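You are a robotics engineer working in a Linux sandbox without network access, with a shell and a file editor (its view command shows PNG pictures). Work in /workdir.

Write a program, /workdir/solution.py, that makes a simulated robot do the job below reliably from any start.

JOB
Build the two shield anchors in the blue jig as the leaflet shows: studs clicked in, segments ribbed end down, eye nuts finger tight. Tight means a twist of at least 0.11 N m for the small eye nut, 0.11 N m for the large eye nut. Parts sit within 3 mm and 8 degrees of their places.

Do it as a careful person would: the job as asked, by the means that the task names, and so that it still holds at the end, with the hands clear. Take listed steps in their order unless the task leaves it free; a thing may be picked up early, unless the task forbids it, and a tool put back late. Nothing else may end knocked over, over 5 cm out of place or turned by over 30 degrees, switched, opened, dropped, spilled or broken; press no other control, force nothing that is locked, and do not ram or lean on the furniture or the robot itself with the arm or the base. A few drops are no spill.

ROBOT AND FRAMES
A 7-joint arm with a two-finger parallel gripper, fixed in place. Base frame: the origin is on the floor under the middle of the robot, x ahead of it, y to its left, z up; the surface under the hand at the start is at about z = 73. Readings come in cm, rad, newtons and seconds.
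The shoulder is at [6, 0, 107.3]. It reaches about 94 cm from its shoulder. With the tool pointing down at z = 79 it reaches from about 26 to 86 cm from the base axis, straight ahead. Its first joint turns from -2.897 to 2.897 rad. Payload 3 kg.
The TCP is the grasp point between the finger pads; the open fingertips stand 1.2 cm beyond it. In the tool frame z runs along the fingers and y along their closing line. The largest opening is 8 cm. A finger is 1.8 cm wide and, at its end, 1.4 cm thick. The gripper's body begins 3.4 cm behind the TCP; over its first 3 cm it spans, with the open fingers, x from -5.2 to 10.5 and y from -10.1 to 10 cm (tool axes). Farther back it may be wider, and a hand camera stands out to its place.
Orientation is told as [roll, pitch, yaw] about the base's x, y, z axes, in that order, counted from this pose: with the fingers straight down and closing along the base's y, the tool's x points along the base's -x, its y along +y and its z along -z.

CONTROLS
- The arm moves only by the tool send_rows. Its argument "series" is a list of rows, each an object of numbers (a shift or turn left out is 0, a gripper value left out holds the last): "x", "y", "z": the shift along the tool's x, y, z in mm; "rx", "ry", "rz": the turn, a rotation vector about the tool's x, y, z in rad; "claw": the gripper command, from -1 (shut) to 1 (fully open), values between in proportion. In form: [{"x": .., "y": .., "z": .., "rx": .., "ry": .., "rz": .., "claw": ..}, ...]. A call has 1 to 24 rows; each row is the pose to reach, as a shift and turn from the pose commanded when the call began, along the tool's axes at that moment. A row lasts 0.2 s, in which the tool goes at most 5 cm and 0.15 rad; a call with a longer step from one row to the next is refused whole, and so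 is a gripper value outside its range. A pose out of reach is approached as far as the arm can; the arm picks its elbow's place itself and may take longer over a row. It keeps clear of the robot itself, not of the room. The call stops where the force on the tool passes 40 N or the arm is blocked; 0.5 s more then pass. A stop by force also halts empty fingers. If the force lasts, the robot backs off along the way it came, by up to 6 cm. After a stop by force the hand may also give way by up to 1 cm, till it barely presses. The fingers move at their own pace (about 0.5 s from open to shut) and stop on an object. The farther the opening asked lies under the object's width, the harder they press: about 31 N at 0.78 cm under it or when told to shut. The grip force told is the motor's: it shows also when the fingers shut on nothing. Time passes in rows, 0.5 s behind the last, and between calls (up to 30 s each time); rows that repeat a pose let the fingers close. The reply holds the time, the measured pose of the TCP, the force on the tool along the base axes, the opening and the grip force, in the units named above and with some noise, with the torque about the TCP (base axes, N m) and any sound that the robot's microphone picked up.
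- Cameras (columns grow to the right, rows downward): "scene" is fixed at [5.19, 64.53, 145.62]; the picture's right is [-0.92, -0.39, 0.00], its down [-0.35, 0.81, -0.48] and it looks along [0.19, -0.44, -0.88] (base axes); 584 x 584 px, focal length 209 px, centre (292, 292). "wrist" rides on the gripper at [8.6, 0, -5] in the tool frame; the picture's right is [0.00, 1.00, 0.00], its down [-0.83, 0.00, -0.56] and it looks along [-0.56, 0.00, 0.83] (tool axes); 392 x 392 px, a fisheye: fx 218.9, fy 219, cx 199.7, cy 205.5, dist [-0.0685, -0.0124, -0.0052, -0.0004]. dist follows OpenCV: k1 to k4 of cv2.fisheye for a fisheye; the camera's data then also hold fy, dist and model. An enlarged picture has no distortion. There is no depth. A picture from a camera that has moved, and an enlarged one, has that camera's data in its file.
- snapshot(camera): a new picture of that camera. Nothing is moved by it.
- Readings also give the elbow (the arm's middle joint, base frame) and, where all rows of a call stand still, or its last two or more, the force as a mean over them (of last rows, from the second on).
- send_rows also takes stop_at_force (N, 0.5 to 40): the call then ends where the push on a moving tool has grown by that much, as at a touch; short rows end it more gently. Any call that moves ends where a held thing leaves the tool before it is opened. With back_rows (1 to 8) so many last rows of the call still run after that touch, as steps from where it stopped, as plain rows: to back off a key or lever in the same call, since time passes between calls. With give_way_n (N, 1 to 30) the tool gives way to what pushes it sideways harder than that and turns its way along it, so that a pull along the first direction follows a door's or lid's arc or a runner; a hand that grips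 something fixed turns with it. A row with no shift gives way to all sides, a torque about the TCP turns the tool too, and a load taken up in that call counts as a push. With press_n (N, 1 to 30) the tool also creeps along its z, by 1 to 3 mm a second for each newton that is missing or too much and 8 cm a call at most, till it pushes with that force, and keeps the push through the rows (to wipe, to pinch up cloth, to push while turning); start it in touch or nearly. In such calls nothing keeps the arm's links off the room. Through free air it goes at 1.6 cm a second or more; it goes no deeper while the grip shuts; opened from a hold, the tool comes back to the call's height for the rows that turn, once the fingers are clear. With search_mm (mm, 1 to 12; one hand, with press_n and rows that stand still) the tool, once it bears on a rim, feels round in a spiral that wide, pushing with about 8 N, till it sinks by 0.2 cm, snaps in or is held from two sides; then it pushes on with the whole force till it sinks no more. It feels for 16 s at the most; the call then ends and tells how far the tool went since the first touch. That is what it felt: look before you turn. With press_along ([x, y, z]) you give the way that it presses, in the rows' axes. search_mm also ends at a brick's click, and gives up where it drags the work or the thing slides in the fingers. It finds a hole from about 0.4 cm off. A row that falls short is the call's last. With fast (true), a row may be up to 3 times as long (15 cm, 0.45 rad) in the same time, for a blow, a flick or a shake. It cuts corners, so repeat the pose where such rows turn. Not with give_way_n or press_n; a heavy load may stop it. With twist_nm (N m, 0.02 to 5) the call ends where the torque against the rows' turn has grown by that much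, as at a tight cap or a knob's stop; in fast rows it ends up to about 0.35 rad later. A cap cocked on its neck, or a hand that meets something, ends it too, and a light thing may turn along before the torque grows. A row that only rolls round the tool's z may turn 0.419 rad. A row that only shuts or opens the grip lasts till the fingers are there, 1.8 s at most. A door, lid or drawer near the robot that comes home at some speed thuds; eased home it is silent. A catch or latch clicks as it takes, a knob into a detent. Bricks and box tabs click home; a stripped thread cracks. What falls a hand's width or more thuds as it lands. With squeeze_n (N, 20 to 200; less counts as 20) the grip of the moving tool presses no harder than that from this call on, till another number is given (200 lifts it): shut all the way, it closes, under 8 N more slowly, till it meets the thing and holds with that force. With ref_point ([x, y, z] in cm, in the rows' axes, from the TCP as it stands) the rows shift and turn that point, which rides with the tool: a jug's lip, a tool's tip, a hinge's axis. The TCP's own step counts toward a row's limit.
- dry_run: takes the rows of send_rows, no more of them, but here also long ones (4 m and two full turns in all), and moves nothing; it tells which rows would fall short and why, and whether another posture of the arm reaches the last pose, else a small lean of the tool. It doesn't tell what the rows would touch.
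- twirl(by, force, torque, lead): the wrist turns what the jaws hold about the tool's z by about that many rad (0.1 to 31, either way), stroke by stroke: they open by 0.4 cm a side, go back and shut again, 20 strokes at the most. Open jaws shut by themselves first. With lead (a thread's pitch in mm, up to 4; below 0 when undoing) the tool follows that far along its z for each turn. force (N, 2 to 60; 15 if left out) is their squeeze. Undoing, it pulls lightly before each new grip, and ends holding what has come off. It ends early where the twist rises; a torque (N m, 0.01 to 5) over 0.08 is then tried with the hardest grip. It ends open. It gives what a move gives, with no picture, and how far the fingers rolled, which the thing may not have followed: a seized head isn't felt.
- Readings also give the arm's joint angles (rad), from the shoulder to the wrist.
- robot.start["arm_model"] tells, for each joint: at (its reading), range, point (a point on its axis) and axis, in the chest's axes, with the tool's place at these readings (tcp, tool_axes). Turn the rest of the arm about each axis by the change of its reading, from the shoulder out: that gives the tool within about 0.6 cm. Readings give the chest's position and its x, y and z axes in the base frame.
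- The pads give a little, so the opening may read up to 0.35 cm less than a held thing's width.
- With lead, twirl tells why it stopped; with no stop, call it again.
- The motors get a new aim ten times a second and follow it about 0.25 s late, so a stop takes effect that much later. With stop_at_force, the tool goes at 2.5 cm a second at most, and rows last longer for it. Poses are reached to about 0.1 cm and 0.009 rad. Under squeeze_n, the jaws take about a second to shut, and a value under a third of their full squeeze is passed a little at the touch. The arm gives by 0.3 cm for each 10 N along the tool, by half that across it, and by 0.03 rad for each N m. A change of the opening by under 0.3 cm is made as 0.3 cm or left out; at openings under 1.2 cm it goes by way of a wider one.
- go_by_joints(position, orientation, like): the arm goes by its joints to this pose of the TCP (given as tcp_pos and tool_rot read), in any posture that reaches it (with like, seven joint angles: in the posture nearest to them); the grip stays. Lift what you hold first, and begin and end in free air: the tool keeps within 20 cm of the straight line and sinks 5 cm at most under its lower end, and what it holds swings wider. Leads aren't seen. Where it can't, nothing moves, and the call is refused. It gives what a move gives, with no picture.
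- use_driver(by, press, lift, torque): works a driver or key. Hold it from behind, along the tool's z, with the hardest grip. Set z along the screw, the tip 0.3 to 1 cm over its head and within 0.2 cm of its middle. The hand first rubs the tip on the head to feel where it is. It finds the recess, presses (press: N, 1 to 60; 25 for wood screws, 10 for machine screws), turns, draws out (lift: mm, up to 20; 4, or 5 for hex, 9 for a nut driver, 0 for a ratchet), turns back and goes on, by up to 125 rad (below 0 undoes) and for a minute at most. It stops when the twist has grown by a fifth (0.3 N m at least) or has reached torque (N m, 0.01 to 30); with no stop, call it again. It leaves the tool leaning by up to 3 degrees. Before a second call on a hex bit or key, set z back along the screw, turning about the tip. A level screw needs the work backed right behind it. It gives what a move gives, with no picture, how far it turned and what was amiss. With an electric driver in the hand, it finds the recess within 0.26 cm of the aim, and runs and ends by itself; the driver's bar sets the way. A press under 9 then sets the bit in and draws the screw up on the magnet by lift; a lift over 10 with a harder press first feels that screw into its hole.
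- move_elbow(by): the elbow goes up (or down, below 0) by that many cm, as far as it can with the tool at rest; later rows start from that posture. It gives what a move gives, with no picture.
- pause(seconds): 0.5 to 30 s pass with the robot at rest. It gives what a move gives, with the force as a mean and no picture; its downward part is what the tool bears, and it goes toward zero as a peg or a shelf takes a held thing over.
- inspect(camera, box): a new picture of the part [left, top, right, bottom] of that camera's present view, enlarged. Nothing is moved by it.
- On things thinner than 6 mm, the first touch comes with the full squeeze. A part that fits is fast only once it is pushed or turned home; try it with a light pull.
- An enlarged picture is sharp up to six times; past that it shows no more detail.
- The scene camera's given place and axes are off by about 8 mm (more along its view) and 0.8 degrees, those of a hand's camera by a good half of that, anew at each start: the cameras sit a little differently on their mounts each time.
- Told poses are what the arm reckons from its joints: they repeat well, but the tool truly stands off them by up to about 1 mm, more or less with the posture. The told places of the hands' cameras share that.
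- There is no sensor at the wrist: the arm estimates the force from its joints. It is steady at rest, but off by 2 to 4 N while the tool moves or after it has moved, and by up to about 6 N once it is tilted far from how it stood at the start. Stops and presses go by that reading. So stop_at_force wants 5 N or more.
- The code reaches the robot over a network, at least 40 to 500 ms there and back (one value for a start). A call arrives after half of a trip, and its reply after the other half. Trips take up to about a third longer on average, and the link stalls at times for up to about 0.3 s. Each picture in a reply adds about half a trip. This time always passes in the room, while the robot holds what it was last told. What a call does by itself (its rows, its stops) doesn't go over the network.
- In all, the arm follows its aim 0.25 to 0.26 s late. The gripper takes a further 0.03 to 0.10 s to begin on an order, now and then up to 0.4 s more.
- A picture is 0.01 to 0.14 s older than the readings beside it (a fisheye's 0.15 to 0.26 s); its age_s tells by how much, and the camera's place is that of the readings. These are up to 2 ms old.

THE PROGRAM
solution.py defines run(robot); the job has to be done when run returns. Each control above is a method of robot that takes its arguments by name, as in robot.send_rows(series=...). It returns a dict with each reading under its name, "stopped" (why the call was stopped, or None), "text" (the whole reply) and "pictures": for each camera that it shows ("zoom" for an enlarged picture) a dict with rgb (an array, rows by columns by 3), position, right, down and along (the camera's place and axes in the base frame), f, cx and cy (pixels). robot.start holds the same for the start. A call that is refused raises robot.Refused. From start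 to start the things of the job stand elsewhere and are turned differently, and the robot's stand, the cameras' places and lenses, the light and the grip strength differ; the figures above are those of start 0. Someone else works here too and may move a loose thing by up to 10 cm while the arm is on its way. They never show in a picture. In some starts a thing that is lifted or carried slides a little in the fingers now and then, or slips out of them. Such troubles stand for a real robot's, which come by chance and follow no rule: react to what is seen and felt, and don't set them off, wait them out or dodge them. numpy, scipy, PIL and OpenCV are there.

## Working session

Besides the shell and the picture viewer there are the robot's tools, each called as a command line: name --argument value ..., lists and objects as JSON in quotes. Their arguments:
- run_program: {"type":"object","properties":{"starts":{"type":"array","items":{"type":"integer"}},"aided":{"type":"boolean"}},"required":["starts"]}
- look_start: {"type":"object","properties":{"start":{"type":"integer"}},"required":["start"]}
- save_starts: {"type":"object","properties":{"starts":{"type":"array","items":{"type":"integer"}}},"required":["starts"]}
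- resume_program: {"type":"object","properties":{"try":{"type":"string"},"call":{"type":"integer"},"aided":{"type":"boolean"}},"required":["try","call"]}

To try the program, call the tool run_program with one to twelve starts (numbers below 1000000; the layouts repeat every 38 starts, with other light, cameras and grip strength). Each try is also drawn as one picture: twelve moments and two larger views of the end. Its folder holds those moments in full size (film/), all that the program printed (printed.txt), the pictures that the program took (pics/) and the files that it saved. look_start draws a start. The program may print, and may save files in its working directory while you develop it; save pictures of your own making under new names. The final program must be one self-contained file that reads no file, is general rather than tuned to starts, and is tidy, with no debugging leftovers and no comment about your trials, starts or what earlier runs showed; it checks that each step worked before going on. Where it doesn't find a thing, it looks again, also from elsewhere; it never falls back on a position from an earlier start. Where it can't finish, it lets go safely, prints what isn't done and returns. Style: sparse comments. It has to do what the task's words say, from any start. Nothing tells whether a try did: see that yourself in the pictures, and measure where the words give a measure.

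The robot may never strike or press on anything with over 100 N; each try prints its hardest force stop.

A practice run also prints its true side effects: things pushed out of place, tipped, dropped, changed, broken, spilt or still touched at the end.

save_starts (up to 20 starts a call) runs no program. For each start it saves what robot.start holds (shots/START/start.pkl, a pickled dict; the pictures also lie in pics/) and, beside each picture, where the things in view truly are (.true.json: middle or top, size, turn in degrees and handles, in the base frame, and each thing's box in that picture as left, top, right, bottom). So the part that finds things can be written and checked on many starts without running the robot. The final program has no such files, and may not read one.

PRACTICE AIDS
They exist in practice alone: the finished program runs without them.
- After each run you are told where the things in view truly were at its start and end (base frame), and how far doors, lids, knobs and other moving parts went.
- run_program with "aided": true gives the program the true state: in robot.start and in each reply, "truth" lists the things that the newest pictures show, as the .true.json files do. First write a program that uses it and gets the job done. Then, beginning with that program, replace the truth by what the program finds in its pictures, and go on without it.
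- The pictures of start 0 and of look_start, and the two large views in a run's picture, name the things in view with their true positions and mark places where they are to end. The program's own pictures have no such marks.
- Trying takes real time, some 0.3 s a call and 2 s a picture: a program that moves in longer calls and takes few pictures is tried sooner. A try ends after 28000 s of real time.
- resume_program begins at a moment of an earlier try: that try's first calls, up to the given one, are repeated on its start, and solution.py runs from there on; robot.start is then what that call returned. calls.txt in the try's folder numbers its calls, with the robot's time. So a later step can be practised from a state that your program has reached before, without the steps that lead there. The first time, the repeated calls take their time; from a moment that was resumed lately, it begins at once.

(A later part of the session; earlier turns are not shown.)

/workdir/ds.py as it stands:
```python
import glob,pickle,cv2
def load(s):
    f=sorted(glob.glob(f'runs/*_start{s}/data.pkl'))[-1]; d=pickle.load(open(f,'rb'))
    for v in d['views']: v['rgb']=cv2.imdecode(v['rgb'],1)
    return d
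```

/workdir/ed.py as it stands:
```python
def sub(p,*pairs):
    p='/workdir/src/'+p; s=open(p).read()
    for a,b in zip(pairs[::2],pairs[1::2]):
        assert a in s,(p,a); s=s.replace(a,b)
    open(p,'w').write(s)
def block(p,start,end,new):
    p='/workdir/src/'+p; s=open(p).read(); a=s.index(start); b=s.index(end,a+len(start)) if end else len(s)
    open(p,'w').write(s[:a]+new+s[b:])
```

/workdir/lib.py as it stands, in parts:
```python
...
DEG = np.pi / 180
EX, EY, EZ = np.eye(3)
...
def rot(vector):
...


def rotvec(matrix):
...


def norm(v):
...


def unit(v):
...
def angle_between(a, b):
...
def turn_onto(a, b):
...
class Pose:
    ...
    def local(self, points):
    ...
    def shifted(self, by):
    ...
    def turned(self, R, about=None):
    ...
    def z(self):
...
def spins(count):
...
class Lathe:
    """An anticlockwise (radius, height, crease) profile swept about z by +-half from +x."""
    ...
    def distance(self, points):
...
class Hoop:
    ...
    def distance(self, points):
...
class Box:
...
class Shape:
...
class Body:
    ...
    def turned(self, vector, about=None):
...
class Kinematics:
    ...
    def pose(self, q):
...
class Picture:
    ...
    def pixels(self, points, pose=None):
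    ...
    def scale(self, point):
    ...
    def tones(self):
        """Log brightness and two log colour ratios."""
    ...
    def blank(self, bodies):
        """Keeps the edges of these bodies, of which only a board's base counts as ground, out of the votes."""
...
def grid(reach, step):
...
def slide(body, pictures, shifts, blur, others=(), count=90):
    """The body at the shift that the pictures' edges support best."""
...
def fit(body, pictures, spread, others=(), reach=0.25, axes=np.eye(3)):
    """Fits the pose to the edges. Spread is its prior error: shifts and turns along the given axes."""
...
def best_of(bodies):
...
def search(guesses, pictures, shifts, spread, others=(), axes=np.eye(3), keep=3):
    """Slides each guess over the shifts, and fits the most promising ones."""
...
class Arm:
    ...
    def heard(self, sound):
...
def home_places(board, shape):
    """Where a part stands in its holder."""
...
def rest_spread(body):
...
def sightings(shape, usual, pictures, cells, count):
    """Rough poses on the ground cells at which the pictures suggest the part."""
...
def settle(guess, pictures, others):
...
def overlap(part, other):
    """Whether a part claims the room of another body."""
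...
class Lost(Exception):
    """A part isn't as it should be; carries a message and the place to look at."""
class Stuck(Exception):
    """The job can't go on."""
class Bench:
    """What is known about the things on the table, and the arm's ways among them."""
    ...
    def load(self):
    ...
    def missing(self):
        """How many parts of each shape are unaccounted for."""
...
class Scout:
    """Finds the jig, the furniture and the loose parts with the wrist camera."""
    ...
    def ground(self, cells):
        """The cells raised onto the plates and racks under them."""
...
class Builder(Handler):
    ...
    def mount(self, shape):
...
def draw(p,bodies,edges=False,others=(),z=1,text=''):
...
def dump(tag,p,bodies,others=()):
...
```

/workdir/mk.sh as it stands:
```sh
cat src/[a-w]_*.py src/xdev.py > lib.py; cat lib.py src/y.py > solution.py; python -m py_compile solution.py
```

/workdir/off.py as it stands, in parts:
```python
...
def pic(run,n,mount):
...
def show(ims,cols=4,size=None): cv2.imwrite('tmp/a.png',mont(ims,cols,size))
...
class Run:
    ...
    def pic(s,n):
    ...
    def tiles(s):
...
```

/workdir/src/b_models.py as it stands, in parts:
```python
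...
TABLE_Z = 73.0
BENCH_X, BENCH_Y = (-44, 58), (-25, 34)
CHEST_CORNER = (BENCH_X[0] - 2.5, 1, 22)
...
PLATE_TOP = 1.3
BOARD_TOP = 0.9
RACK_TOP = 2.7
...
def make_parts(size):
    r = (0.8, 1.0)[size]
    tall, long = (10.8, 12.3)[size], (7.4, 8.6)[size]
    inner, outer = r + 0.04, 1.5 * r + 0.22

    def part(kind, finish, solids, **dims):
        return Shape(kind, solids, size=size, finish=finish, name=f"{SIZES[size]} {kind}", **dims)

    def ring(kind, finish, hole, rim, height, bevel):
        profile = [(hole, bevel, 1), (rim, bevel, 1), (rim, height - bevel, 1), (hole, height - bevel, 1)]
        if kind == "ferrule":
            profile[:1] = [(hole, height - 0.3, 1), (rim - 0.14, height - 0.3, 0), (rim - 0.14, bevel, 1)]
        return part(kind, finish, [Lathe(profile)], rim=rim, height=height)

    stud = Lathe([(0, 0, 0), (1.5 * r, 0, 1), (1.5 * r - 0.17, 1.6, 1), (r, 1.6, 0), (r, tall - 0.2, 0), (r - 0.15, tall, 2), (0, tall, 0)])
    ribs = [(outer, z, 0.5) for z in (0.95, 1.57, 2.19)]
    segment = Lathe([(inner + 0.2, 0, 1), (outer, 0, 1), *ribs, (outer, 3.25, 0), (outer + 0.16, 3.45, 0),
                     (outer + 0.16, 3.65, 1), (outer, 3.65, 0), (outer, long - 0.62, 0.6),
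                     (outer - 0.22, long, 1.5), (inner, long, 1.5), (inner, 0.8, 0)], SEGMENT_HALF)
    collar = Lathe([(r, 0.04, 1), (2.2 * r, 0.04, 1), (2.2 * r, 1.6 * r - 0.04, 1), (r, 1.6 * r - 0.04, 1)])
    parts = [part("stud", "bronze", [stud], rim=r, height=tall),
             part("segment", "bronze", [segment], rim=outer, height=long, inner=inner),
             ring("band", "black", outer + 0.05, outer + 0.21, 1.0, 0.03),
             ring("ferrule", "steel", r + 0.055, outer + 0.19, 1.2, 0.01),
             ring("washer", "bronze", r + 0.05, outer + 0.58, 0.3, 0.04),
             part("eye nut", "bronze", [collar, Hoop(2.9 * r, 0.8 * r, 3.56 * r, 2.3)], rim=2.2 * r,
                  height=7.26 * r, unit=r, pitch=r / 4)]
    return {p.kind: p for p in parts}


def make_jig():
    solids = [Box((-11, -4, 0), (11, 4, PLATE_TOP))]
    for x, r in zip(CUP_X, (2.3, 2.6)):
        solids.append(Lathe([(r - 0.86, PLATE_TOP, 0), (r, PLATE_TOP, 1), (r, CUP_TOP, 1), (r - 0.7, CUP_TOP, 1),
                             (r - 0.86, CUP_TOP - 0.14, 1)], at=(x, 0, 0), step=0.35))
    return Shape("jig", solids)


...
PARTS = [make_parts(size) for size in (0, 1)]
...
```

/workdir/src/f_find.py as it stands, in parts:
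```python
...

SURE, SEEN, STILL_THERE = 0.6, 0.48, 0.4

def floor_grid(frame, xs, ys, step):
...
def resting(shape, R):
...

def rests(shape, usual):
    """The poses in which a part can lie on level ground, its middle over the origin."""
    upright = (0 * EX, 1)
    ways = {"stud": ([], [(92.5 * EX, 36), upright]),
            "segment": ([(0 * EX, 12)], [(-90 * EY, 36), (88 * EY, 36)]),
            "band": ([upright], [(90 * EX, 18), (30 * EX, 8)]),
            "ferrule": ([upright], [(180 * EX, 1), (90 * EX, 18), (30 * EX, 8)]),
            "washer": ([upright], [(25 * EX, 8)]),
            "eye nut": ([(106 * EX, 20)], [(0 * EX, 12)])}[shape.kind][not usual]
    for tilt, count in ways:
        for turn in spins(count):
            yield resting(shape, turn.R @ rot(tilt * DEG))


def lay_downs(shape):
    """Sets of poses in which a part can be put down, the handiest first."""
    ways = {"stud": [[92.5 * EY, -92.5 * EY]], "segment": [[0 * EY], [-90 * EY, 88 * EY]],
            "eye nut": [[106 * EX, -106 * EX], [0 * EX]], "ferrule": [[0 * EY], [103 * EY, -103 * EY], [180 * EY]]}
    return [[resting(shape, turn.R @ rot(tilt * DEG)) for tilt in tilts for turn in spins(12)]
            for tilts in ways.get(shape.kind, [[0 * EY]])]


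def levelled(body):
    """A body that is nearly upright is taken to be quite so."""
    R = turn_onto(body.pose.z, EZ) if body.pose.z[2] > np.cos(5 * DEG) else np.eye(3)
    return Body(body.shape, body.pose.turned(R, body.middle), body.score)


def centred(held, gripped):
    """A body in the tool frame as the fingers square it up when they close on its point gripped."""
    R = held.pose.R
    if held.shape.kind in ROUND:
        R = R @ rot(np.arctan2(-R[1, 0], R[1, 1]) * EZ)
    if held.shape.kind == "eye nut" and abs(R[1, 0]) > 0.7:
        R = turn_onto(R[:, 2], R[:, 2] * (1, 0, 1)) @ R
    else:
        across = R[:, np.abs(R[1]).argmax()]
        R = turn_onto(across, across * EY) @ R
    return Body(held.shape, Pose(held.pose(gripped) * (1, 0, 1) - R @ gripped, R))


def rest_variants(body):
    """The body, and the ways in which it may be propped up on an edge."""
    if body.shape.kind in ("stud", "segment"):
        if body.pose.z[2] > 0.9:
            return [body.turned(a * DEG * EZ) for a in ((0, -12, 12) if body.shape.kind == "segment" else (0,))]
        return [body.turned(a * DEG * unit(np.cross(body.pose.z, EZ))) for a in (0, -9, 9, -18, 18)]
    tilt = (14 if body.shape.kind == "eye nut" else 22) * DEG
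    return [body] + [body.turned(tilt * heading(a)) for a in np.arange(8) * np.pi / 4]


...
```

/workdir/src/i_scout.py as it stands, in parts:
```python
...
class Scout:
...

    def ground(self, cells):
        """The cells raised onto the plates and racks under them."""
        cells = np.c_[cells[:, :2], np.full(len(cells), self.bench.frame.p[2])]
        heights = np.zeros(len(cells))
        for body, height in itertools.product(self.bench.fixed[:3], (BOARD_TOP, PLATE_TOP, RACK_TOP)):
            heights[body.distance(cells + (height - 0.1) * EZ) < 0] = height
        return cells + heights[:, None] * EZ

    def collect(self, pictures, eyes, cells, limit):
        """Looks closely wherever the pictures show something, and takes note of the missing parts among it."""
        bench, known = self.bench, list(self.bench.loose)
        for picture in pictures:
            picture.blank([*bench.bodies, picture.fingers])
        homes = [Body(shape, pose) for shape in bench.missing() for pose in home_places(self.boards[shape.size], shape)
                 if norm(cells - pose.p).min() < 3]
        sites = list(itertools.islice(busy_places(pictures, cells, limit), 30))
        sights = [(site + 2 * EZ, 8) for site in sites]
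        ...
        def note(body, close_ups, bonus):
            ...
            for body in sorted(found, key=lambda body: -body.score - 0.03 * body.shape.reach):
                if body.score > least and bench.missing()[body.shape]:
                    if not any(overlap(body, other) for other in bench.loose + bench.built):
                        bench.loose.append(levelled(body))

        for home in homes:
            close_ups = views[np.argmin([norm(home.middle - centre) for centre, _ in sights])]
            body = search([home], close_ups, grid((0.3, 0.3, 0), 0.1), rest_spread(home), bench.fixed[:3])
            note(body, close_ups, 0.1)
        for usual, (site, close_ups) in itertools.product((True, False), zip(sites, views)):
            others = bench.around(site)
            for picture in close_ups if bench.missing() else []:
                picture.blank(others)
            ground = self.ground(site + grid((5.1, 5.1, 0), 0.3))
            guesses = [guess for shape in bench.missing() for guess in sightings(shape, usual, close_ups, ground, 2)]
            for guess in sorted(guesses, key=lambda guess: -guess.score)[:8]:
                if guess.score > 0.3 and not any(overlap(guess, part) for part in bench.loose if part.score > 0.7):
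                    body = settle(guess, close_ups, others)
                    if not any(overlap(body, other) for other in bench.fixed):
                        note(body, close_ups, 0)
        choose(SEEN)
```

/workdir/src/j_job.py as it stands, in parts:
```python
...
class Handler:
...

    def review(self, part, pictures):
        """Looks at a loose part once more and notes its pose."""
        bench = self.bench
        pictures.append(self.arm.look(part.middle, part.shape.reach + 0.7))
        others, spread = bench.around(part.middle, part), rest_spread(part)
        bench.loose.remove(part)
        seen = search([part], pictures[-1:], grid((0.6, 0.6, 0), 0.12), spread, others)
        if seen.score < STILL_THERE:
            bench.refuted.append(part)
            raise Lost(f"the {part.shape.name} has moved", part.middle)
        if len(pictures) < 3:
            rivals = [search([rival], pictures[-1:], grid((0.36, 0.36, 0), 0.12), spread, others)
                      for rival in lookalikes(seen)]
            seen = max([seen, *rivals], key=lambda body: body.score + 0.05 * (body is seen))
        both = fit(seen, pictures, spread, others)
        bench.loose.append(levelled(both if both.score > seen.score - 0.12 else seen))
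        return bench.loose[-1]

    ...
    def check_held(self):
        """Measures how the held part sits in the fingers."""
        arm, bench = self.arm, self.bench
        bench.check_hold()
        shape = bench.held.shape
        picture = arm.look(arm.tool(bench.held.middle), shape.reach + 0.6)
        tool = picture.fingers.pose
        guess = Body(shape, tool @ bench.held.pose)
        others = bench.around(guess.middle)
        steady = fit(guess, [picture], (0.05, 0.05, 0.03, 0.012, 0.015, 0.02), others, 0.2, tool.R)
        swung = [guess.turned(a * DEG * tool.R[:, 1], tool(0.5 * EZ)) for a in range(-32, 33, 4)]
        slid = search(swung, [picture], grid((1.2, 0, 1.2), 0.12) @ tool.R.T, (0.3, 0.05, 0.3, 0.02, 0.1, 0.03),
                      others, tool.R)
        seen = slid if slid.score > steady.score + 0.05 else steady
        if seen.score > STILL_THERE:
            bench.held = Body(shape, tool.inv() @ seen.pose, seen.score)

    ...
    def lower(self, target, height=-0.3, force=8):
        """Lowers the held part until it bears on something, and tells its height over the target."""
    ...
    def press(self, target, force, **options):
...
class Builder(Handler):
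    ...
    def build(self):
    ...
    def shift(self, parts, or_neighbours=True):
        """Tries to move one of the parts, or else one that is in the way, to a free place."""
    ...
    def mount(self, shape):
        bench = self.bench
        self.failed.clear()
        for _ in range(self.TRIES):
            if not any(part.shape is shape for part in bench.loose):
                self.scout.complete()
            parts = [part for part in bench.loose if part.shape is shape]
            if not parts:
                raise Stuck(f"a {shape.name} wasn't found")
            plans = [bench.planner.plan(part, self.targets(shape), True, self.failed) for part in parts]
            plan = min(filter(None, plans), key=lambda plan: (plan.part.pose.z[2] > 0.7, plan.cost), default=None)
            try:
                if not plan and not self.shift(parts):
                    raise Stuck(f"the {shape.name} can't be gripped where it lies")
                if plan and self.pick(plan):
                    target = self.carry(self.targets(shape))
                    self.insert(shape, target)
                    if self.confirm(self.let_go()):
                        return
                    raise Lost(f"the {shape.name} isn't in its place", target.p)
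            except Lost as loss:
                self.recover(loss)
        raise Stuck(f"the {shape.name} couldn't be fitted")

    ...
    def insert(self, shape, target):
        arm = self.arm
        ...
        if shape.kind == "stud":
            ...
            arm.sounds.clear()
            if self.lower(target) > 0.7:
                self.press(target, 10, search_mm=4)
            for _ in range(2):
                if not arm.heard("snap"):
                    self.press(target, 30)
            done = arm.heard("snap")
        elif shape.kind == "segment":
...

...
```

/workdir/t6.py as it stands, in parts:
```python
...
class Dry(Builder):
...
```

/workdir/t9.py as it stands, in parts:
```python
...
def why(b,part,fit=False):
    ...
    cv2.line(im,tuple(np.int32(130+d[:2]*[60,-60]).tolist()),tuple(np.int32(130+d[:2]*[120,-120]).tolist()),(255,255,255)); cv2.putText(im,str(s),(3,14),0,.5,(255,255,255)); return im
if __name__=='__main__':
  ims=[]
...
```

View /workdir/tmp/a.png

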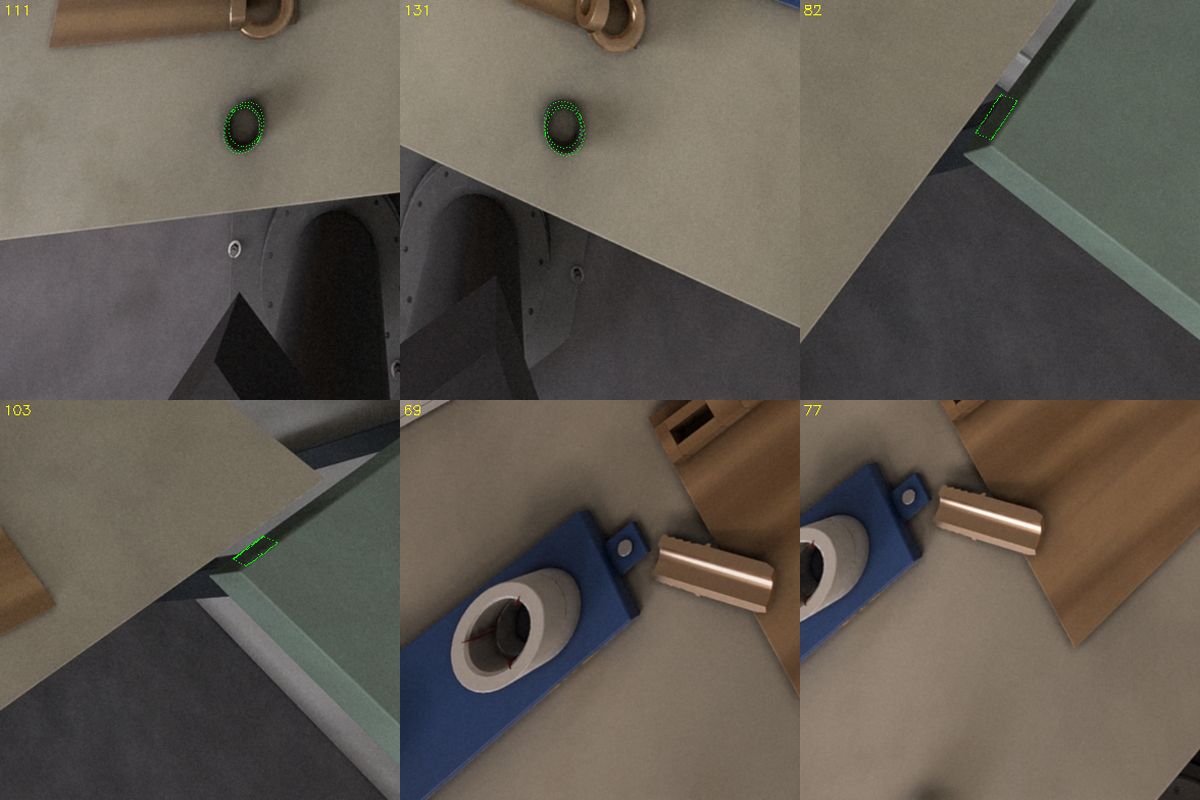

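```bash
cd /workdir && grep "large segment" runs/030_start22/cands.txt | cut -c1-150| head -8;  python - <<'EOF'
from off import *
ims=[]
for name in ('030_start22','030_start8','023_start7','023_start18'):
    R=Run(name,0); S=PARTS[1]['segment']; t=min([t for t in R.T if t.shape is S],key=lambda t:t.pose.z[2])
    c=min([l['c'] for l in R.looks.values() if l['r']==8],key=lambda c:norm(c-t.middle)); P=[R.pic(n) for n,l in R.looks.items() if l['r']==8 and norm(l['c']-c)<.01]
    b=Bench.__new__(Bench); b.frame=R.J; b.fixed=R.fixed; sc=Scout.__new__(Scout); sc.bench=b
    for p in P: p.blank(R.fixed[:3])
    G=list(sightings(S,False,P,sc.ground(c+grid((5.1,5.1,0),.3)),4)); print(name,norm(c-t.middle),t.pose.z,t.pose.R[:,0])
    F=[settle(g,P,R.fixed[:3]) for g in G]
    for g,f in zip(G,F): print('  %.2f'%g.score,g.middle-t.middle,g.pose.z,g.pose.R[2,0].round(2),'-> %.2f'%f.score,f.middle-t.middle,f.pose.z,f.pose.R[2].round(2),[overlap(f,o) for o in R.fixed[:3]])
    A=[fit(slide(t.turned(a*DEG*t.pose.z),P,grid((.6,.6,.6),.15),.1),P,rest_spread(t),[],.2) for a in range(0,360,15)]; f=best_of(A); print('  best',f.score,f.middle-t.middle,f.pose.R[2])
    for p in P[:2]:
        u=p.size-p.pixels(t.middle); im=draw(p,[f],z=2); ims.append(cv2.getRectSubPix(im,(360,360),tuple(2*u)))
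show(ims,4)
EOF
```

```text
[84, 108] large segment 0.70 vote 0.00 [-0.2   0.72] True TRUE 0.13 [73.8 14.6 78.1]
[85, 109] large segment 0.67 vote 0.00 [-0.2   0.75] True TRUE 0.15 [70.3 18.2 78.1]
[80, 104, 127] large segment 0.49 vote 0.51 [ 0.27 -0.12] False false large ferrule 16.86 [65.7 44.5 74.3]
[194, 218] large segment 0.62 vote 0.00 [-0.14  0.62] True TRUE 0.08 [73.7 14.6 78.1]
[195, 219] large segment 0.68 vote 0.00 [-0.13  0.61] True TRUE 0.11 [70.2 18.2 78.1]
[234, 255] large segment 0.60 vote 0.50 [-0.07  0.41] True false small segment 8.68 [20.4 68.  77.4]
[234, 255] large segment 0.56 vote 0.48 [-0.19  0.37] True false small segment 8.30 [20.7 67.4 77.4]
030_start22 4.236609647933796 [0.052 0.983 0.174] [-0.009 -0.173  0.985]
  0.60 [-0.317  0.078 -0.567] [0.174 0.984 0.035] -1.0 -> 0.45 [-0.146  0.001 -0.826] [0.162 0.986 0.047] [-0.99 -0.14  0.05] [False, False, np.True_]
  0.59 [-0.317  0.078 -0.567] [-0.174 -0.984  0.035] -1.0 -> 0.46 [-0.102 -0.001 -0.778] [-0.154 -0.986 -0.057] [-0.99  0.13 -0.06] [False, False, np.True_]
  0.48 [-0.017  0.078 -0.597] [-0.174 -0.985  0.   ] 1.0 -> 0.44 [-0.027  0.05   0.093] [-0.121 -0.983  0.138] [ 0.99 -0.04  0.14] [False, False, np.False_]
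  0.47 [-0.017  0.078 -0.597] [0.174 0.985 0.   ] 1.0 -> 0.42 [-0.049  0.088  0.14 ] [ 0.122  0.991 -0.06 ] [ 0.99  0.12 -0.06] [False, False, np.False_]
  best 0.4702883950552833 [-0.482 -0.02  -0.036] [0.685 0.721 0.108]
030_start8 3.6939235105165467 [ 0.921 -0.391  0.   ] [-0.  0.  1.]
  0.51 [0.053 0.335 0.07 ] [ 0.94  -0.342  0.   ] 1.0 -> 0.58 [ 0.167  0.096 -0.211] [ 0.921 -0.382  0.07 ] [1.   0.07 0.07] [False, False, np.False_]
  0.47 [0.053 0.335 0.099] [ 0.939 -0.342  0.035] -1.0 -> 0.54 [ 0.23   0.087 -0.45 ] [ 0.92  -0.375  0.109] [-0.99 -0.04  0.11] [False, False, np.False_]
  0.47 [0.053 0.335 0.07 ] [-0.94   0.342  0.   ] 1.0 -> 0.54 [ 0.188  0.039 -0.417] [-0.921  0.385 -0.05 ] [ 1.   -0.08 -0.05] [False, False, np.False_]
  0.42 [0.053 0.335 0.099] [-0.939  0.342  0.035] -1.0 -> 0.52 [ 0.245  0.078 -0.504] [-0.92   0.372 -0.121] [-0.99  0.05 -0.12] [False, False, np.False_]
  best 0.6419594622429046 [ 0.178  0.134 -0.055] [0.999 0.038 0.022]
023_start7 4.172634136505809 [-0.358 -0.934  0.   ] [0. 0. 1.]
  0.74 [-0.075  0.017  0.025] [-0.342 -0.94   0.   ] 1.0 -> 0.78 [-0.02  -0.008 -0.04 ] [-0.365 -0.931  0.009] [ 1.   -0.01  0.01] [False, False, np.False_]
  0.65 [-0.375  0.017  0.054] [0.342 0.939 0.035] -1.0 -> 0.59 [-0.113  0.025 -0.368] [ 0.367  0.93  -0.013] [-1.   -0.01 -0.01] [False, False, np.False_]
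  0.63 [-0.375  0.017  0.054] [-0.342 -0.939  0.035] -1.0 -> 0.60 [-0.129 -0.021 -0.358] [-0.363 -0.932  0.008] [-1.    0.02  0.01] [False, False, np.False_]
  0.60 [-0.075  0.017  0.025] [0.342 0.94  0.   ] 1.0 -> 0.61 [-0.031  0.016 -0.013] [ 0.365  0.931 -0.009] [ 1.    0.   -0.01] [False, False, np.False_]
  best 0.773827765733807 [-0.017 -0.01  -0.044] [ 1.    -0.007  0.009]
023_start18 4.819975767111427 [ 0.358 -0.933 -0.035] [ 0.013 -0.033  0.999]
  0.71 [ 0.18  -0.014  0.062] [-0.342  0.939  0.035] -1.0 -> 0.74 [ 0.108 -0.024  0.071] [-0.363  0.931 -0.044] [-1.    0.04 -0.04] [np.False_, False, False]
  0.70 [ 0.18  -0.014  0.062] [ 0.342 -0.939  0.035] -1.0 -> 0.68 [ 0.105 -0.022  0.018] [ 0.361 -0.932  0.017] [-1.   -0.04  0.02] [np.False_, False, False]
  0.69 [ 6.78  -5.714  0.033] [-0.5    0.866  0.   ] 1.0 -> 0.74 [ 6.67  -5.693 -0.008] [-0.516  0.857  0.007] [1.   0.02 0.01] [np.False_, False, np.False_]
  0.60 [ 6.78  -5.714  0.062] [ 0.5   -0.865  0.035] -1.0 -> 0.54 [ 6.677 -5.693 -0.364] [ 0.514 -0.858 -0.015] [-1.    0.04 -0.02] [np.False_, False, np.False_]
  best 0.6874732395065365 [ 0.102 -0.012  0.081] [-0.999 -0.037  0.015]
```

View /workdir/tmp/a.png

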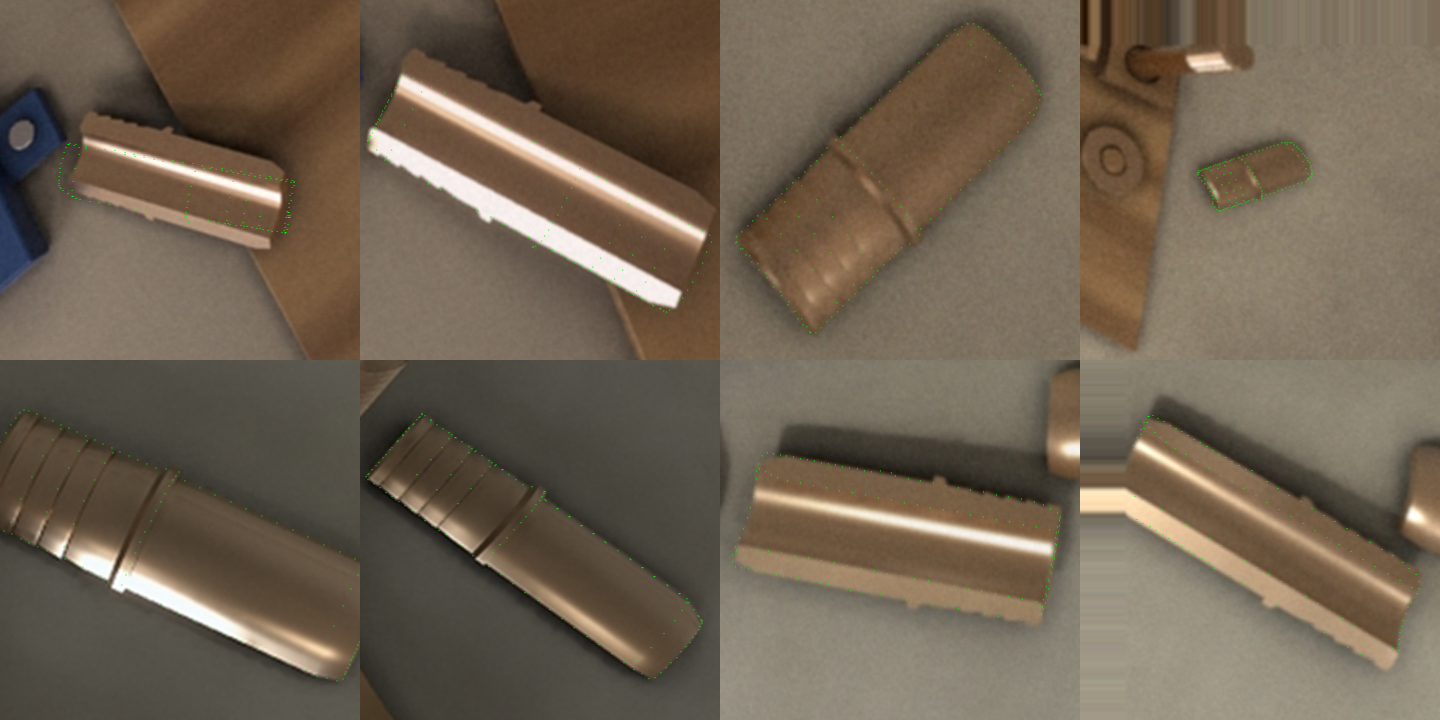

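```bash
cd /workdir && python - <<'EOF'
from off import *
for name in ('030_start22',):
    R=Run(name,0); S=PARTS[1]['segment']; t=min([t for t in R.T if t.shape is S],key=lambda t:t.pose.z[2]); print(R.mount.p,rotvec(R.mount.R)/DEG)
    t=t.turned(np.pi*t.pose.z)
    for n,l in R.looks.items():
        if l['r']==8 and norm(l['c']-t.middle)<8:
            p=R.pic(n); sh=grid((1.2,1.2,0),.06)@turn_onto(EZ,t.middle-p.pose.p).T; o=[]
            for b in (R.fixed[0],R.fixed[2],t):
                f=slide(b,[p],sh,.05); o.append((p.pose.R.T@(f.middle-b.middle))[:2].round(2)); o.append(round(f.score,2))
            print(n,n-1 in R.looks,R.J.local(p.pose.p).round(),round(p.scale(t.middle)),*o)
    P=[R.pic(n) for n in(69,90)]
    for roll in (-30,-20,-10,0,10,20,30):
        f=search([t.turned(roll*DEG*t.pose.z).turned(a*DEG*EZ) for a in range(-10,11,2)],P,grid((.6,.6,.6),.15),rest_spread(t)); print(roll,f.score,f.middle-t.middle,f.pose.z,f.pose.R[2])
EOF
```

```text
[-0.412 -0.34   1.12 ] [-0.088  0.302 -0.231]
69 True [32. -8. 42.] 15 [0. 0.] 0.71 [-0.03 -0.07] 0.57 [0.34 0.25] 0.26
77 True [32. -8. 42.] 13 [ 0.02 -0.04] 0.64 [-0.03 -0.07] 0.63 [ 0.45 -0.07] 0.31
79 True [32. -8. 42.] 19 [0.05 0.03] 0.65 [ 0.02 -0.04] 0.54 [ 0.37 -0.17] 0.23
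90 True [12. -8. 42.] 24 [-0.04  0.04] 0.64 [-0.04 -0.04] 0.53 [ 0.14 -0.6 ] 0.45
101 True [12. -8. 42.] 20 [-1.57  0.12] 0.0 [0. 0.] 0.53 [ 0.23 -0.6 ] 0.47
103 True [12. -8. 42.] 25 [0.08 0.16] 0.61 [ 0.04 -0.04] 0.55 [ 0.19 -0.64] 0.53
114 True [-8. -8. 42.] 17 [-0.06  0.11] 0.59 [-0.03  0.05] 0.6 [0.49 0.3 ] 0.33
-30 0.38546641457024516 [-0.125  0.081  0.712] [0.156 0.98  0.123] [-0.802 -0.584  0.123]
-20 0.35975200263858786 [ 0.018 -0.128  0.341] [0.064 0.988 0.138] [-0.932 -0.334  0.138]
-10 0.38458703205183464 [-0.005 -0.131  0.538] [0.075 0.996 0.056] [-0.991 -0.12   0.056]
0 0.41697321055110287 [-0.161 -0.078 -0.756] [0.162 0.982 0.093] [-0.991 -0.094  0.093]
10 0.3876117909066793 [-0.006 -0.117  0.201] [ 0.078  0.997 -0.005] [-0.999 -0.04  -0.005]
20 0.3710925732306012 [-0.282 -0.106 -0.629] [0.175 0.976 0.129] [-0.956  0.265  0.129]
30 0.4159149165601581 [-0.413 -0.121 -0.4  ] [0.067 0.997 0.031] [-0.839  0.543  0.031]
```

```bash
cd /workdir && python - <<'EOF'
from ed import *
block('b_models.py','    stud = Lathe(','    ribs =','''    foot, neck, plain = ((1.17, 1.08, 7.22), (1.44, 1.31, 8.88))[size]
    stud = Lathe([(0, 0, 0), (foot, 0, 1), (neck, 1.58, 1), (r - 0.04, 1.58, 0), (r - 0.04, plain, 1),
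                  (r, plain + 0.12, 0), (r, tall - 0.2, 0), (r - 0.14, tall, 2), (0, tall, 0)])
''')
sub('b_models.py','solids = [Box((-11, -4, 0), (11, 4, PLATE_TOP))]','solids = [Box((-11, -4, 0), (11, 4, PLATE_TOP)), Box((-13.3, -1.2, 0), (13.3, 1.2, 0.6))]')
EOF
./mk.sh; python - <<'EOF'
from t9 import *
def bench(name,k=-1):
    R=Run(name,k); a=A(); a.kin=R.kin; b=Bench(a); b.frame=R.J; b.fixed=R.fixed; b.loose=R.loose; b.built=R.built; return R,b
R,b=bench('030_start8'); p=[x for x in b.loose if x.shape.kind=='segment'][0]; print(R.J.local(p.middle),p.pose.R[2],why(b,p))
ims=[]
for name in ('030_start22','030_start20'):
  R=Run(name); ns=[n for n,l in R.looks.items() if l['r']==5.5]
  for n in ns[:2]+ns[4:6]: ims.append(draw(R.pic(n),[R.fixed[0]]))
show(ims,4)
EOF
```

```text
[ 43.452 -10.225   0.317] [0.995 0.068 0.07 ] {'finger': 36}
```

View /workdir/tmp/a.png

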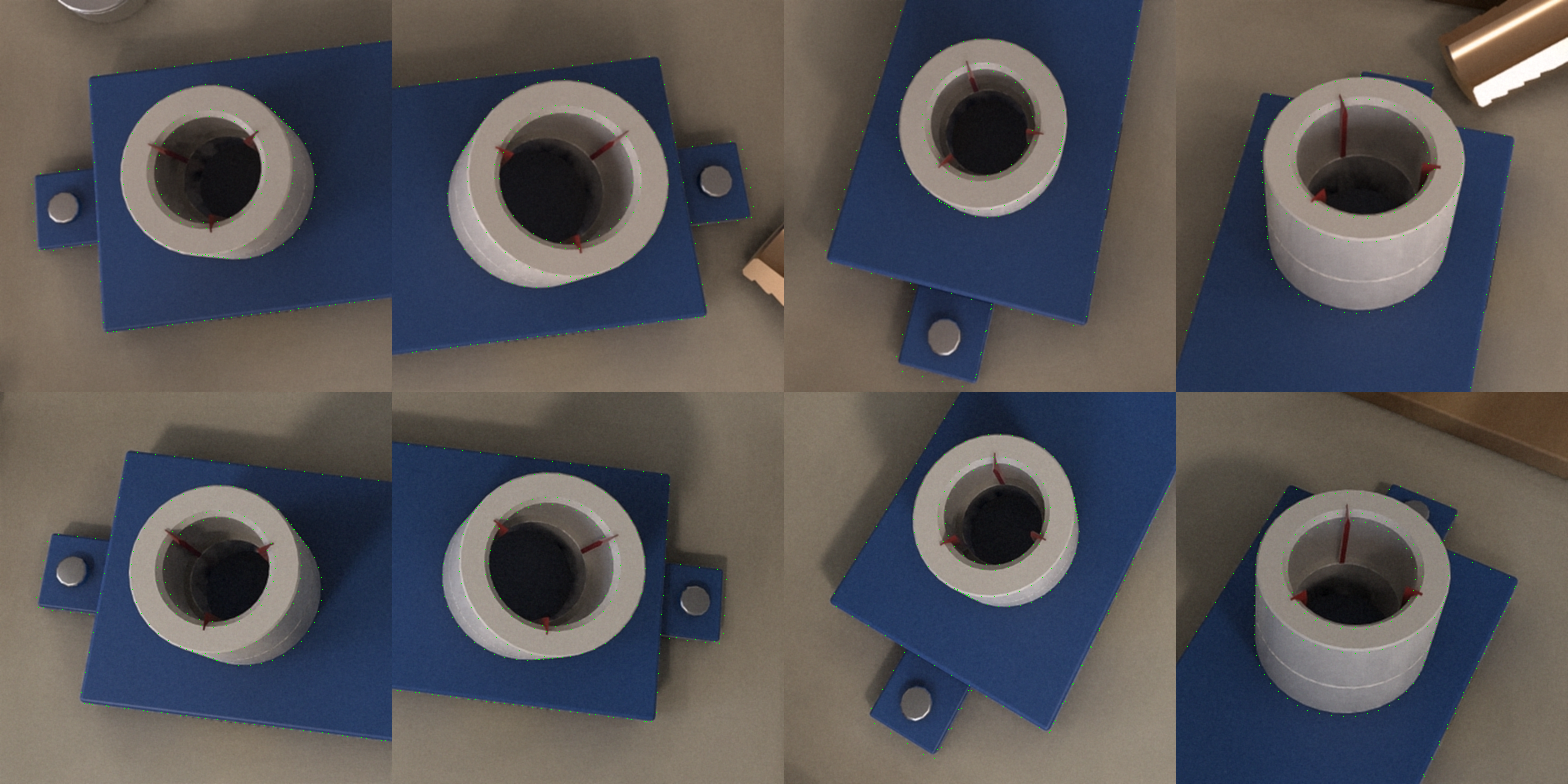

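```bash
cd /workdir && python - <<'EOF'
from ed import *
sub('b_models.py','''    return Shape("jig", solids)''','''    bolt = [(0, 0.6, 0), (0.5, 0.6, 0), (0.5, 1.0, 1), (0, 1.0, 0)]
    return Shape("jig", solids + [Lathe(bolt, at=(x, 0, 0)) for x in (-12.3, 12.3)])''','BENCH_X, BENCH_Y = (-44, 58), (-25, 34)','BENCH_X, BENCH_Y = (-44, 58), (-25, 36)')
block('f_find.py','def rests(','def lay_downs','''def rests(shape, usual):
    """The poses in which a part can lie on the ground, its middle over the origin."""
    upright = (0 * EX, 1)
    ways = {"stud": ([], [(92.5 * EX, 36), upright]),
            "segment": ([(0 * EX, 12)], [(-90 * EY, 36), (88 * EY, 36)]),
            "band": ([upright], [(90 * EX, 18), (30 * EX, 8)]),
            "ferrule": ([upright], [(180 * EX, 1), (90 * EX, 18), (30 * EX, 8)]),
            "washer": ([upright], [(25 * EX, 8)]),
            "eye nut": ([(106 * EX, 20)], [(0 * EX, 12)])}[shape.kind][not usual]
    for tilt, count in ways:
        for turn in spins(count):
            yield resting(shape, turn.R @ rot(tilt * DEG))


''')
block('f_find.py','def levelled(','def centred','''def ground(fixed, points):
    """The points moved onto the table, or onto the plate or rack that is there."""
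    cells = np.c_[points[:, :2], np.full(len(points), fixed[0].pose.p[2])]
    heights = np.zeros(len(cells))
    for body, height in itertools.product(fixed[:3], (BOARD_TOP, PLATE_TOP, RACK_TOP)):
        heights[body.distance(cells + (height - 0.25) * EZ) < 0] = height
    return cells + heights[:, None] * EZ


def levelled(body, fixed):
    """A body that is nearly level, and nearly on the ground, is taken to be quite so."""
    pose = body.pose
    for up in (pose.z, -pose.z, *[pose.R[:, 0]] * (body.shape.kind == "segment")):
        if up[2] > np.cos(6 * DEG):
            pose = pose.turned(turn_onto(up, EZ), body.middle)
    points = pose(body.shape.points)
    gap = np.min(points[:, 2] - ground(fixed, points)[:, 2])
    lift = -gap if abs(gap) < 0.3 else max(fixed[0].pose.p[2] - points[:, 2].min(), 0)
    return Body(body.shape, pose.shifted(lift * EZ), body.score)


''')
sub('f_find.py','''        return [body.turned(a * DEG * unit(np.cross(body.pose.z, EZ))) for a in (0, -9, 9, -18, 18)]''','''        across = unit(np.cross(body.pose.z, EZ))
        return [Body(body.shape, body.pose.shifted(abs(tilt) / 25 * EZ)).turned((tilt * across + yaw * EZ) * DEG)
                for tilt in (0, -9, 9, -18, 18) for yaw in (0, -4, 4, -8, 8)]''')
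block('i_scout.py','    def ground(','    def collect','')
sub('i_scout.py','levelled(body)','levelled(body, bench.fixed)','''            ground = self.ground(site + grid((5.1, 5.1, 0), 0.3))
            guesses = [guess for shape in bench.missing() for guess in sightings(shape, usual, close_ups, ground, 2)]''','''            spots = bench.frame.local(site) + grid((5.1, 5.1, 0), 0.3)
            on_table = np.all(spots[:, :2] == np.clip(spots[:, :2], *np.transpose([BENCH_X, BENCH_Y])), 1)
            spots = ground(bench.fixed, bench.frame(spots[on_table]))
            guesses = [guess for shape in bench.missing() for guess in sightings(shape, usual, close_ups, spots, 2)]''','note(body, close_ups, 0)','note(body, close_ups, 0.04 if usual else 0)','note(body, close_ups, 0.1)','note(body, close_ups, 0.12)')
sub('f_find.py','0.6, 0.48, 0.4','0.62, 0.48, 0.4')
sub('j_job.py','levelled(both if both.score > seen.score - 0.12 else seen)','levelled(both if both.score > seen.score - 0.12 else seen, bench.fixed)',
'seen = slid if slid.score > steady.score + 0.05 else steady','seen = slid if slid.score > steady.score + 0.04 + 0.08 * min(norm(slid.middle - guess.middle), 1) else steady',
'''            if self.lower(target) > 0.7:
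                self.press(target, 10, search_mm=4)
            for _ in range(2):
                if not arm.heard("snap"):
                    self.press(target, 30)
''','''            if self.lower(target) < 0.7 or self.press(target, 10, search_mm=5) < cup - 1:
                for force in (22, 30, 30):
                    if not arm.heard("snap"):
                        self.press(target, force)
''','''                if not plan and not self.shift(parts):
                    raise Stuck(f"the {shape.name} can't be gripped where it lies")
''','''                if not plan and not self.shift(parts):
                    raise self.doubt(parts[0], "can't be gripped where it lies")
''','''        bench.loose.remove(part)
        seen = search([part], pictures[-1:]''','''        seen = search([part], pictures[-1:]''','''            bench.refuted.append(part)
            raise Lost(f"the {part.shape.name} has moved", part.middle)
''','''            raise self.doubt(part, "has moved")
''','''        bench.loose.append(levelled(both''','''        bench.loose.remove(part)
        bench.loose.append(levelled(both''','''            bench.loose.remove(part)
            bench.refuted.append(part)
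            raise Lost(f"the grip on the {part.shape.name} failed", part.middle)
''','''            raise self.doubt(part, "wasn't gripped")
''','''    def review(self''','''    def doubt(self, part, why):
        """Strikes the part off the known ones, so that it is looked for anew."""
        self.bench.loose.remove(part)
        self.bench.refuted.append(part)
        return Lost(f"the {part.shape.name} {why}", part.middle)

    def review(self''')
sub('f_find.py','"stud": [[92.5 * EY, -92.5 * EY]], "segment"','"stud": [[0 * EY], [92.5 * EY, -92.5 * EY]], "segment"')
EOF
cat >> t9.py <<'EOF'
def bench(name,k=-1):
    R=Run(name,k); a=A(); a.kin=R.kin; b=Bench(a); b.frame=R.J; b.fixed=R.fixed; b.loose=R.loose; b.built=R.built; return R,b
EOF
cat > t11.py <<'EOF'
# replay the first collect of a run offline
from t9 import *
def replay(name):
    R,b=bench(name,0); b.loose=[]; sc=Scout(b); sc.boards=b.fixed[1:3]; tiles=R.tiles(); sc.warmth=np.median([np.median(t.tones[...,1:].sum(-1)) for t in tiles])
    def tour(eyes,sights):
        out=[]
        for c,r in sights:
            L=[l for l in R.looks.values() if l['r'] in(7,8)]; c0=min([l['c'] for l in L],key=lambda x:norm(x-c)); out.append([R.pic(l['n']) for l in L if norm(l['c']-c0)<.01])
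        return out
    sc.tour=tour; t=time.time(); sc.collect(tiles,None,floor_grid(b.frame,BENCH_X,BENCH_Y,.5),.7)
    E=[(x,min(norm(t.middle-x.middle) for t in R.T if t.shape is x.shape)) for x in b.loose if any(t.shape is x.shape for t in R.T)]
    print(name,round(time.time()-t),[s.name for s in b.missing()],[(x.shape.name,round(float(x.score),2),round(float(e),2)) for x,e in E if e>.25 or x.score<.62],flush=True); return R,b
if __name__=='__main__':
  for n in sys.argv[1:]:
    R,b=replay(n); B=Dry(b); B.out=[]; B.scout.find_jig=B.scout.complete=lambda:0; B.recover=lambda e:B.out.append('!!'+e.args[0])
    try: B.build()
    except Stuck as e: B.out.append(str(e))
    print('   ',*B.out)
EOF
./mk.sh; export OMP_NUM_THREADS=1 OPENBLAS_NUM_THREADS=1; python t11.py 030_start{22,24,25} > tmp/p1.txt 2>&1 & python t11.py 030_start8 023_start{7,18} > tmp/p2.txt 2>&1; wait; cat tmp/p1.txt tmp/p2.txt
```

```text
030_start22 25 [] [('small eye nut', 0.67, 0.25)]
    RE:sseg1.0 Lseg3.8 RE:Leye2.0
030_start24 28 [] [('large segment', 0.62, 0.05)]
    !!the large eye nut can't be gripped where it lies a large eye nut wasn't found
030_start25 8 [] []
   
030_start8 66 ['large stud'] [('large eye nut', 0.78, 0.31), ('large band', 0.79, 0.37), ('small stud', 0.61, 0.14), ('large segment', 0.59, 0.08), ('small band', 0.57, 0.25), ('small ferrule', 0.55, 0.28)]
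    a large stud wasn't found
023_start7 19 [] []
   
023_start18 19 [] []
    !!the small segment can't be gripped where it lies a small segment wasn't found
```

```bash
cd /workdir && grep TRUE runs/030_start8/cands.txt | cut -c1-100 | head -12; grep -A3 "pick" runs/030_start8/log.txt | grep review | head -6; python - <<'EOF'
from t9 import *
R,b=bench('030_start8',0); ims=[]; print(R.mount.p,rotvec(R.mount.R)/DEG)
for z in(0,1):
    S=PARTS[z]['stud']; h=Body(S,home_places(b.fixed[1+z],S)[0]); L=[l for l in R.looks.values() if l['r'] in(7,8)]; c0=min([l['c'] for l in L],key=lambda x:norm(x-h.middle)); P=[R.pic(l['n']) for l in L if norm(l['c']-c0)<.01]
    f=search([h],P,grid((.3,.3,0),.1),rest_spread(h),b.fixed[:3]); print(f.score,f.middle-h.middle)
    for p in P:
        g=search([h],[p],grid((.5,.5,.3),.1),rest_spread(h),b.fixed[:3]); print('  ',g.score,g.middle-h.middle); ims.append(draw(p,[f,b.fixed[1+z]],others=b.fixed[:3]))
show(ims,4)
EOF
```

```text
[128, 143] small stud 0.53 vote 0.00 [-0.15  0.55] True TRUE 0.16 [18.  65.  79.3]
[122, 138] small segment 0.61 vote 0.00 [-0.23  0.7 ] True TRUE 0.09 [14.  69.4 77.6]
[129, 144] small segment 0.64 vote 0.00 [-0.24  0.72] True TRUE 0.13 [10.5 73.  77.6]
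[130, 145] small segment 0.63 vote 0.00 [-0.31  0.69] True TRUE 0.17 [ 7.1 76.6 77.6]
[120, 136] small washer 0.79 vote 0.00 [-0.09  0.48] True TRUE 0.14 [11.9 59.8 74.7]
[84, 108] large stud 0.56 vote 0.00 [-0.23  0.45] True TRUE 0.23 [54.5 25.  80.1]
[72, 96] large washer 0.82 vote 0.00 [-0.09  0.46] True TRUE 0.20 [47.1 21.9 74.8]
[90, 113, 132] small band 0.54 vote 0.78 [-0.74 -0.08] True TRUE 0.25 [31.7 65.8 73.5]
[71, 92] large eye nut 0.74 vote 0.68 [-0.29  0.45] True TRUE 0.31 [77.8 36.3 74.6]
[93, 116] small ferrule 0.51 vote 0.79 [-0.23 -0.09] True TRUE 0.28 [45.4 59.5 73.6]
[94, 117, 134] small eye nut 0.74 vote 0.72 [-0.34  0.38] True TRUE 0.15 [16.6 44.7 74.1]
[95, 119] large ferrule 0.70 vote 0.80 [-0.19 -0.14] True TRUE 0.26 [24.2 42.1 73.4]
[148]   review 0.66 0.67 [-0.17 -0.02  0.04] err[-0.12  0.13  0.06] tilt 0/0
[150]   review 0.58 0.63 [ 0.08 -0.2   0.06] err[-0.04 -0.07  0.12] tilt 0/0
[154]   review 0.50 0.59 [ 0.01 -0.02  0.02] err[-0.03 -0.09  0.14] tilt 0/0
[174]   review 0.61 0.60 [-0.14 -0.02 -0.  ] err[ 0.04  0.1  -0.05] tilt 0/0
[176]   review 0.61 0.64 [-0.02  0.08 -0.05] err[ 0.02  0.18 -0.1 ] tilt 0/0
[180]   review 0.64 0.67 [-0.08 -0.06  0.13] err[-0.06  0.12  0.03] tilt 0/0
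[ 0.183 -0.318 -1.651] [-0.446  0.311  0.413]
0.4903326282388056 [-0.028  0.019  0.025]
   0.5691051279437984 [ 0.005 -0.068  0.107]
   0.5640634179337837 [-0.087  0.008  0.113]
0.4671798257154015 [ 0.049 -0.081  0.028]
   0.49740935851355333 [-0.013 -0.112  0.311]
   0.5759570135742639 [ 0.135 -0.115 -0.19 ]
```

View /workdir/tmp/a.png

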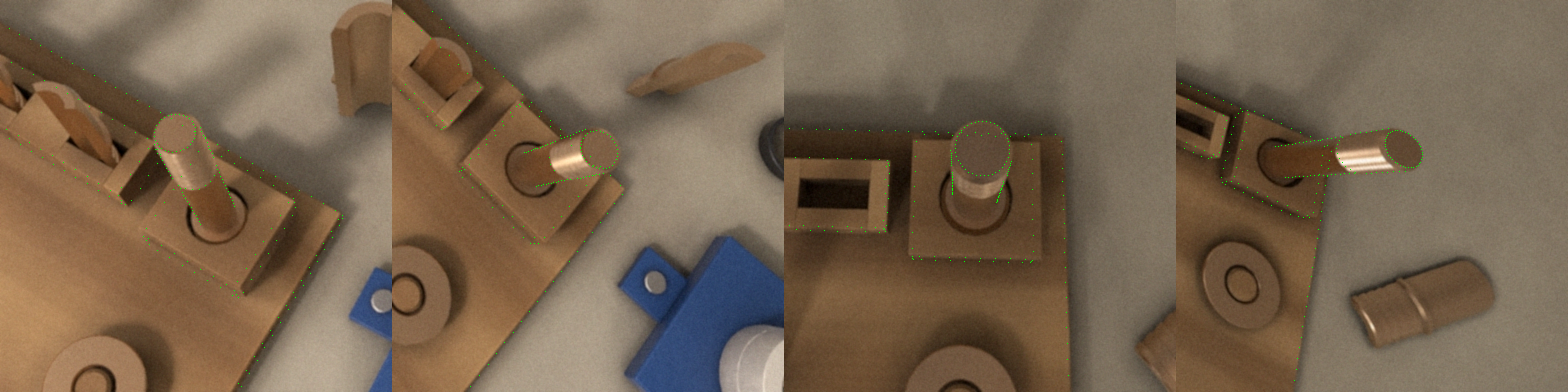

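```bash
cd /workdir && cat > t12.py <<'EOF'
import lib
from t11 import *
rows=[]; lr=lib.looks_right; cur={}
def looks(body,P,others,w):
    ok=lr(body,P,others,w)
    if ok:
        t=min(cur['T'],key=lambda t:norm(t.middle-body.middle)); d=norm(t.middle-body.middle)
        v=[slide(body,P,grid((.1,.1,0),.1),bl,others).score for bl in(.1,.2)]
        rows.append((cur['n'],body.shape.name,t.shape is body.shape and d<.45,d,body.score,*v,angle_between(body.pose.z,EZ)/DEG,cur['T'].index(t)))
    return ok
lib.looks_right=looks; lib.SEEN=.36; lib.SURE=.68
for n in sys.argv[2:]:
    cur['T']=Run(n).T; cur['n']=n; replay(n)
pickle.dump(rows,open(sys.argv[1],'wb'))
EOF
export OMP_NUM_THREADS=1 OPENBLAS_NUM_THREADS=1; python t12.py tmp/c1.pkl 030_start{22,24,25,0,20} > tmp/p1.txt 2>&1 & python t12.py tmp/c2.pkl 030_start8 023_start{7,18,4,16} > tmp/p2.txt 2>&1; wait; python - <<'EOF'
import pickle,numpy as np,cv2
R=pickle.load(open('tmp/c1.pkl','rb'))+pickle.load(open('tmp/c2.pkl','rb'))
best={}
for r in R:
    if r[2] and r[4]>best.get((r[0],r[-1]),[0]*5)[4]: best[r[0],r[-1]]=r
im=np.full((700,1400,3),255,np.uint8)
for k in(0,1):
    for g in np.arange(.3,1,.1): cv2.line(im,(int(700*k+(g-.3)*1100),0),(int(700*k+(g-.3)*1100),700),(220,220,220)); cv2.putText(im,'%.1f'%g,(int(700*k+(g-.3)*1100),690),0,.4,(0,0,0)); cv2.line(im,(0,int(700-g*700)),(1400,int(700-g*700)),(220,220,220)); cv2.putText(im,'%.1f'%g,(0,int(700-g*700)),0,.4,(0,0,0))
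for k in(0,1):
    for r in [r for r in R if r[3]>4]+list(best.values()):
        c=r[1].split()[1]; c={'stud':'t','eye':'n'}.get(c,c[0]); cv2.putText(im,c.upper() if r[1][0]=='l' else c,(int(700*k+(r[4]-.3)*1100),int(700-r[5+k]*700)),0,.45,(0,140,0) if r[2] else (0,0,255))
cv2.imwrite('tmp/a.png',im)
EOF
```

```text
(no output)
```

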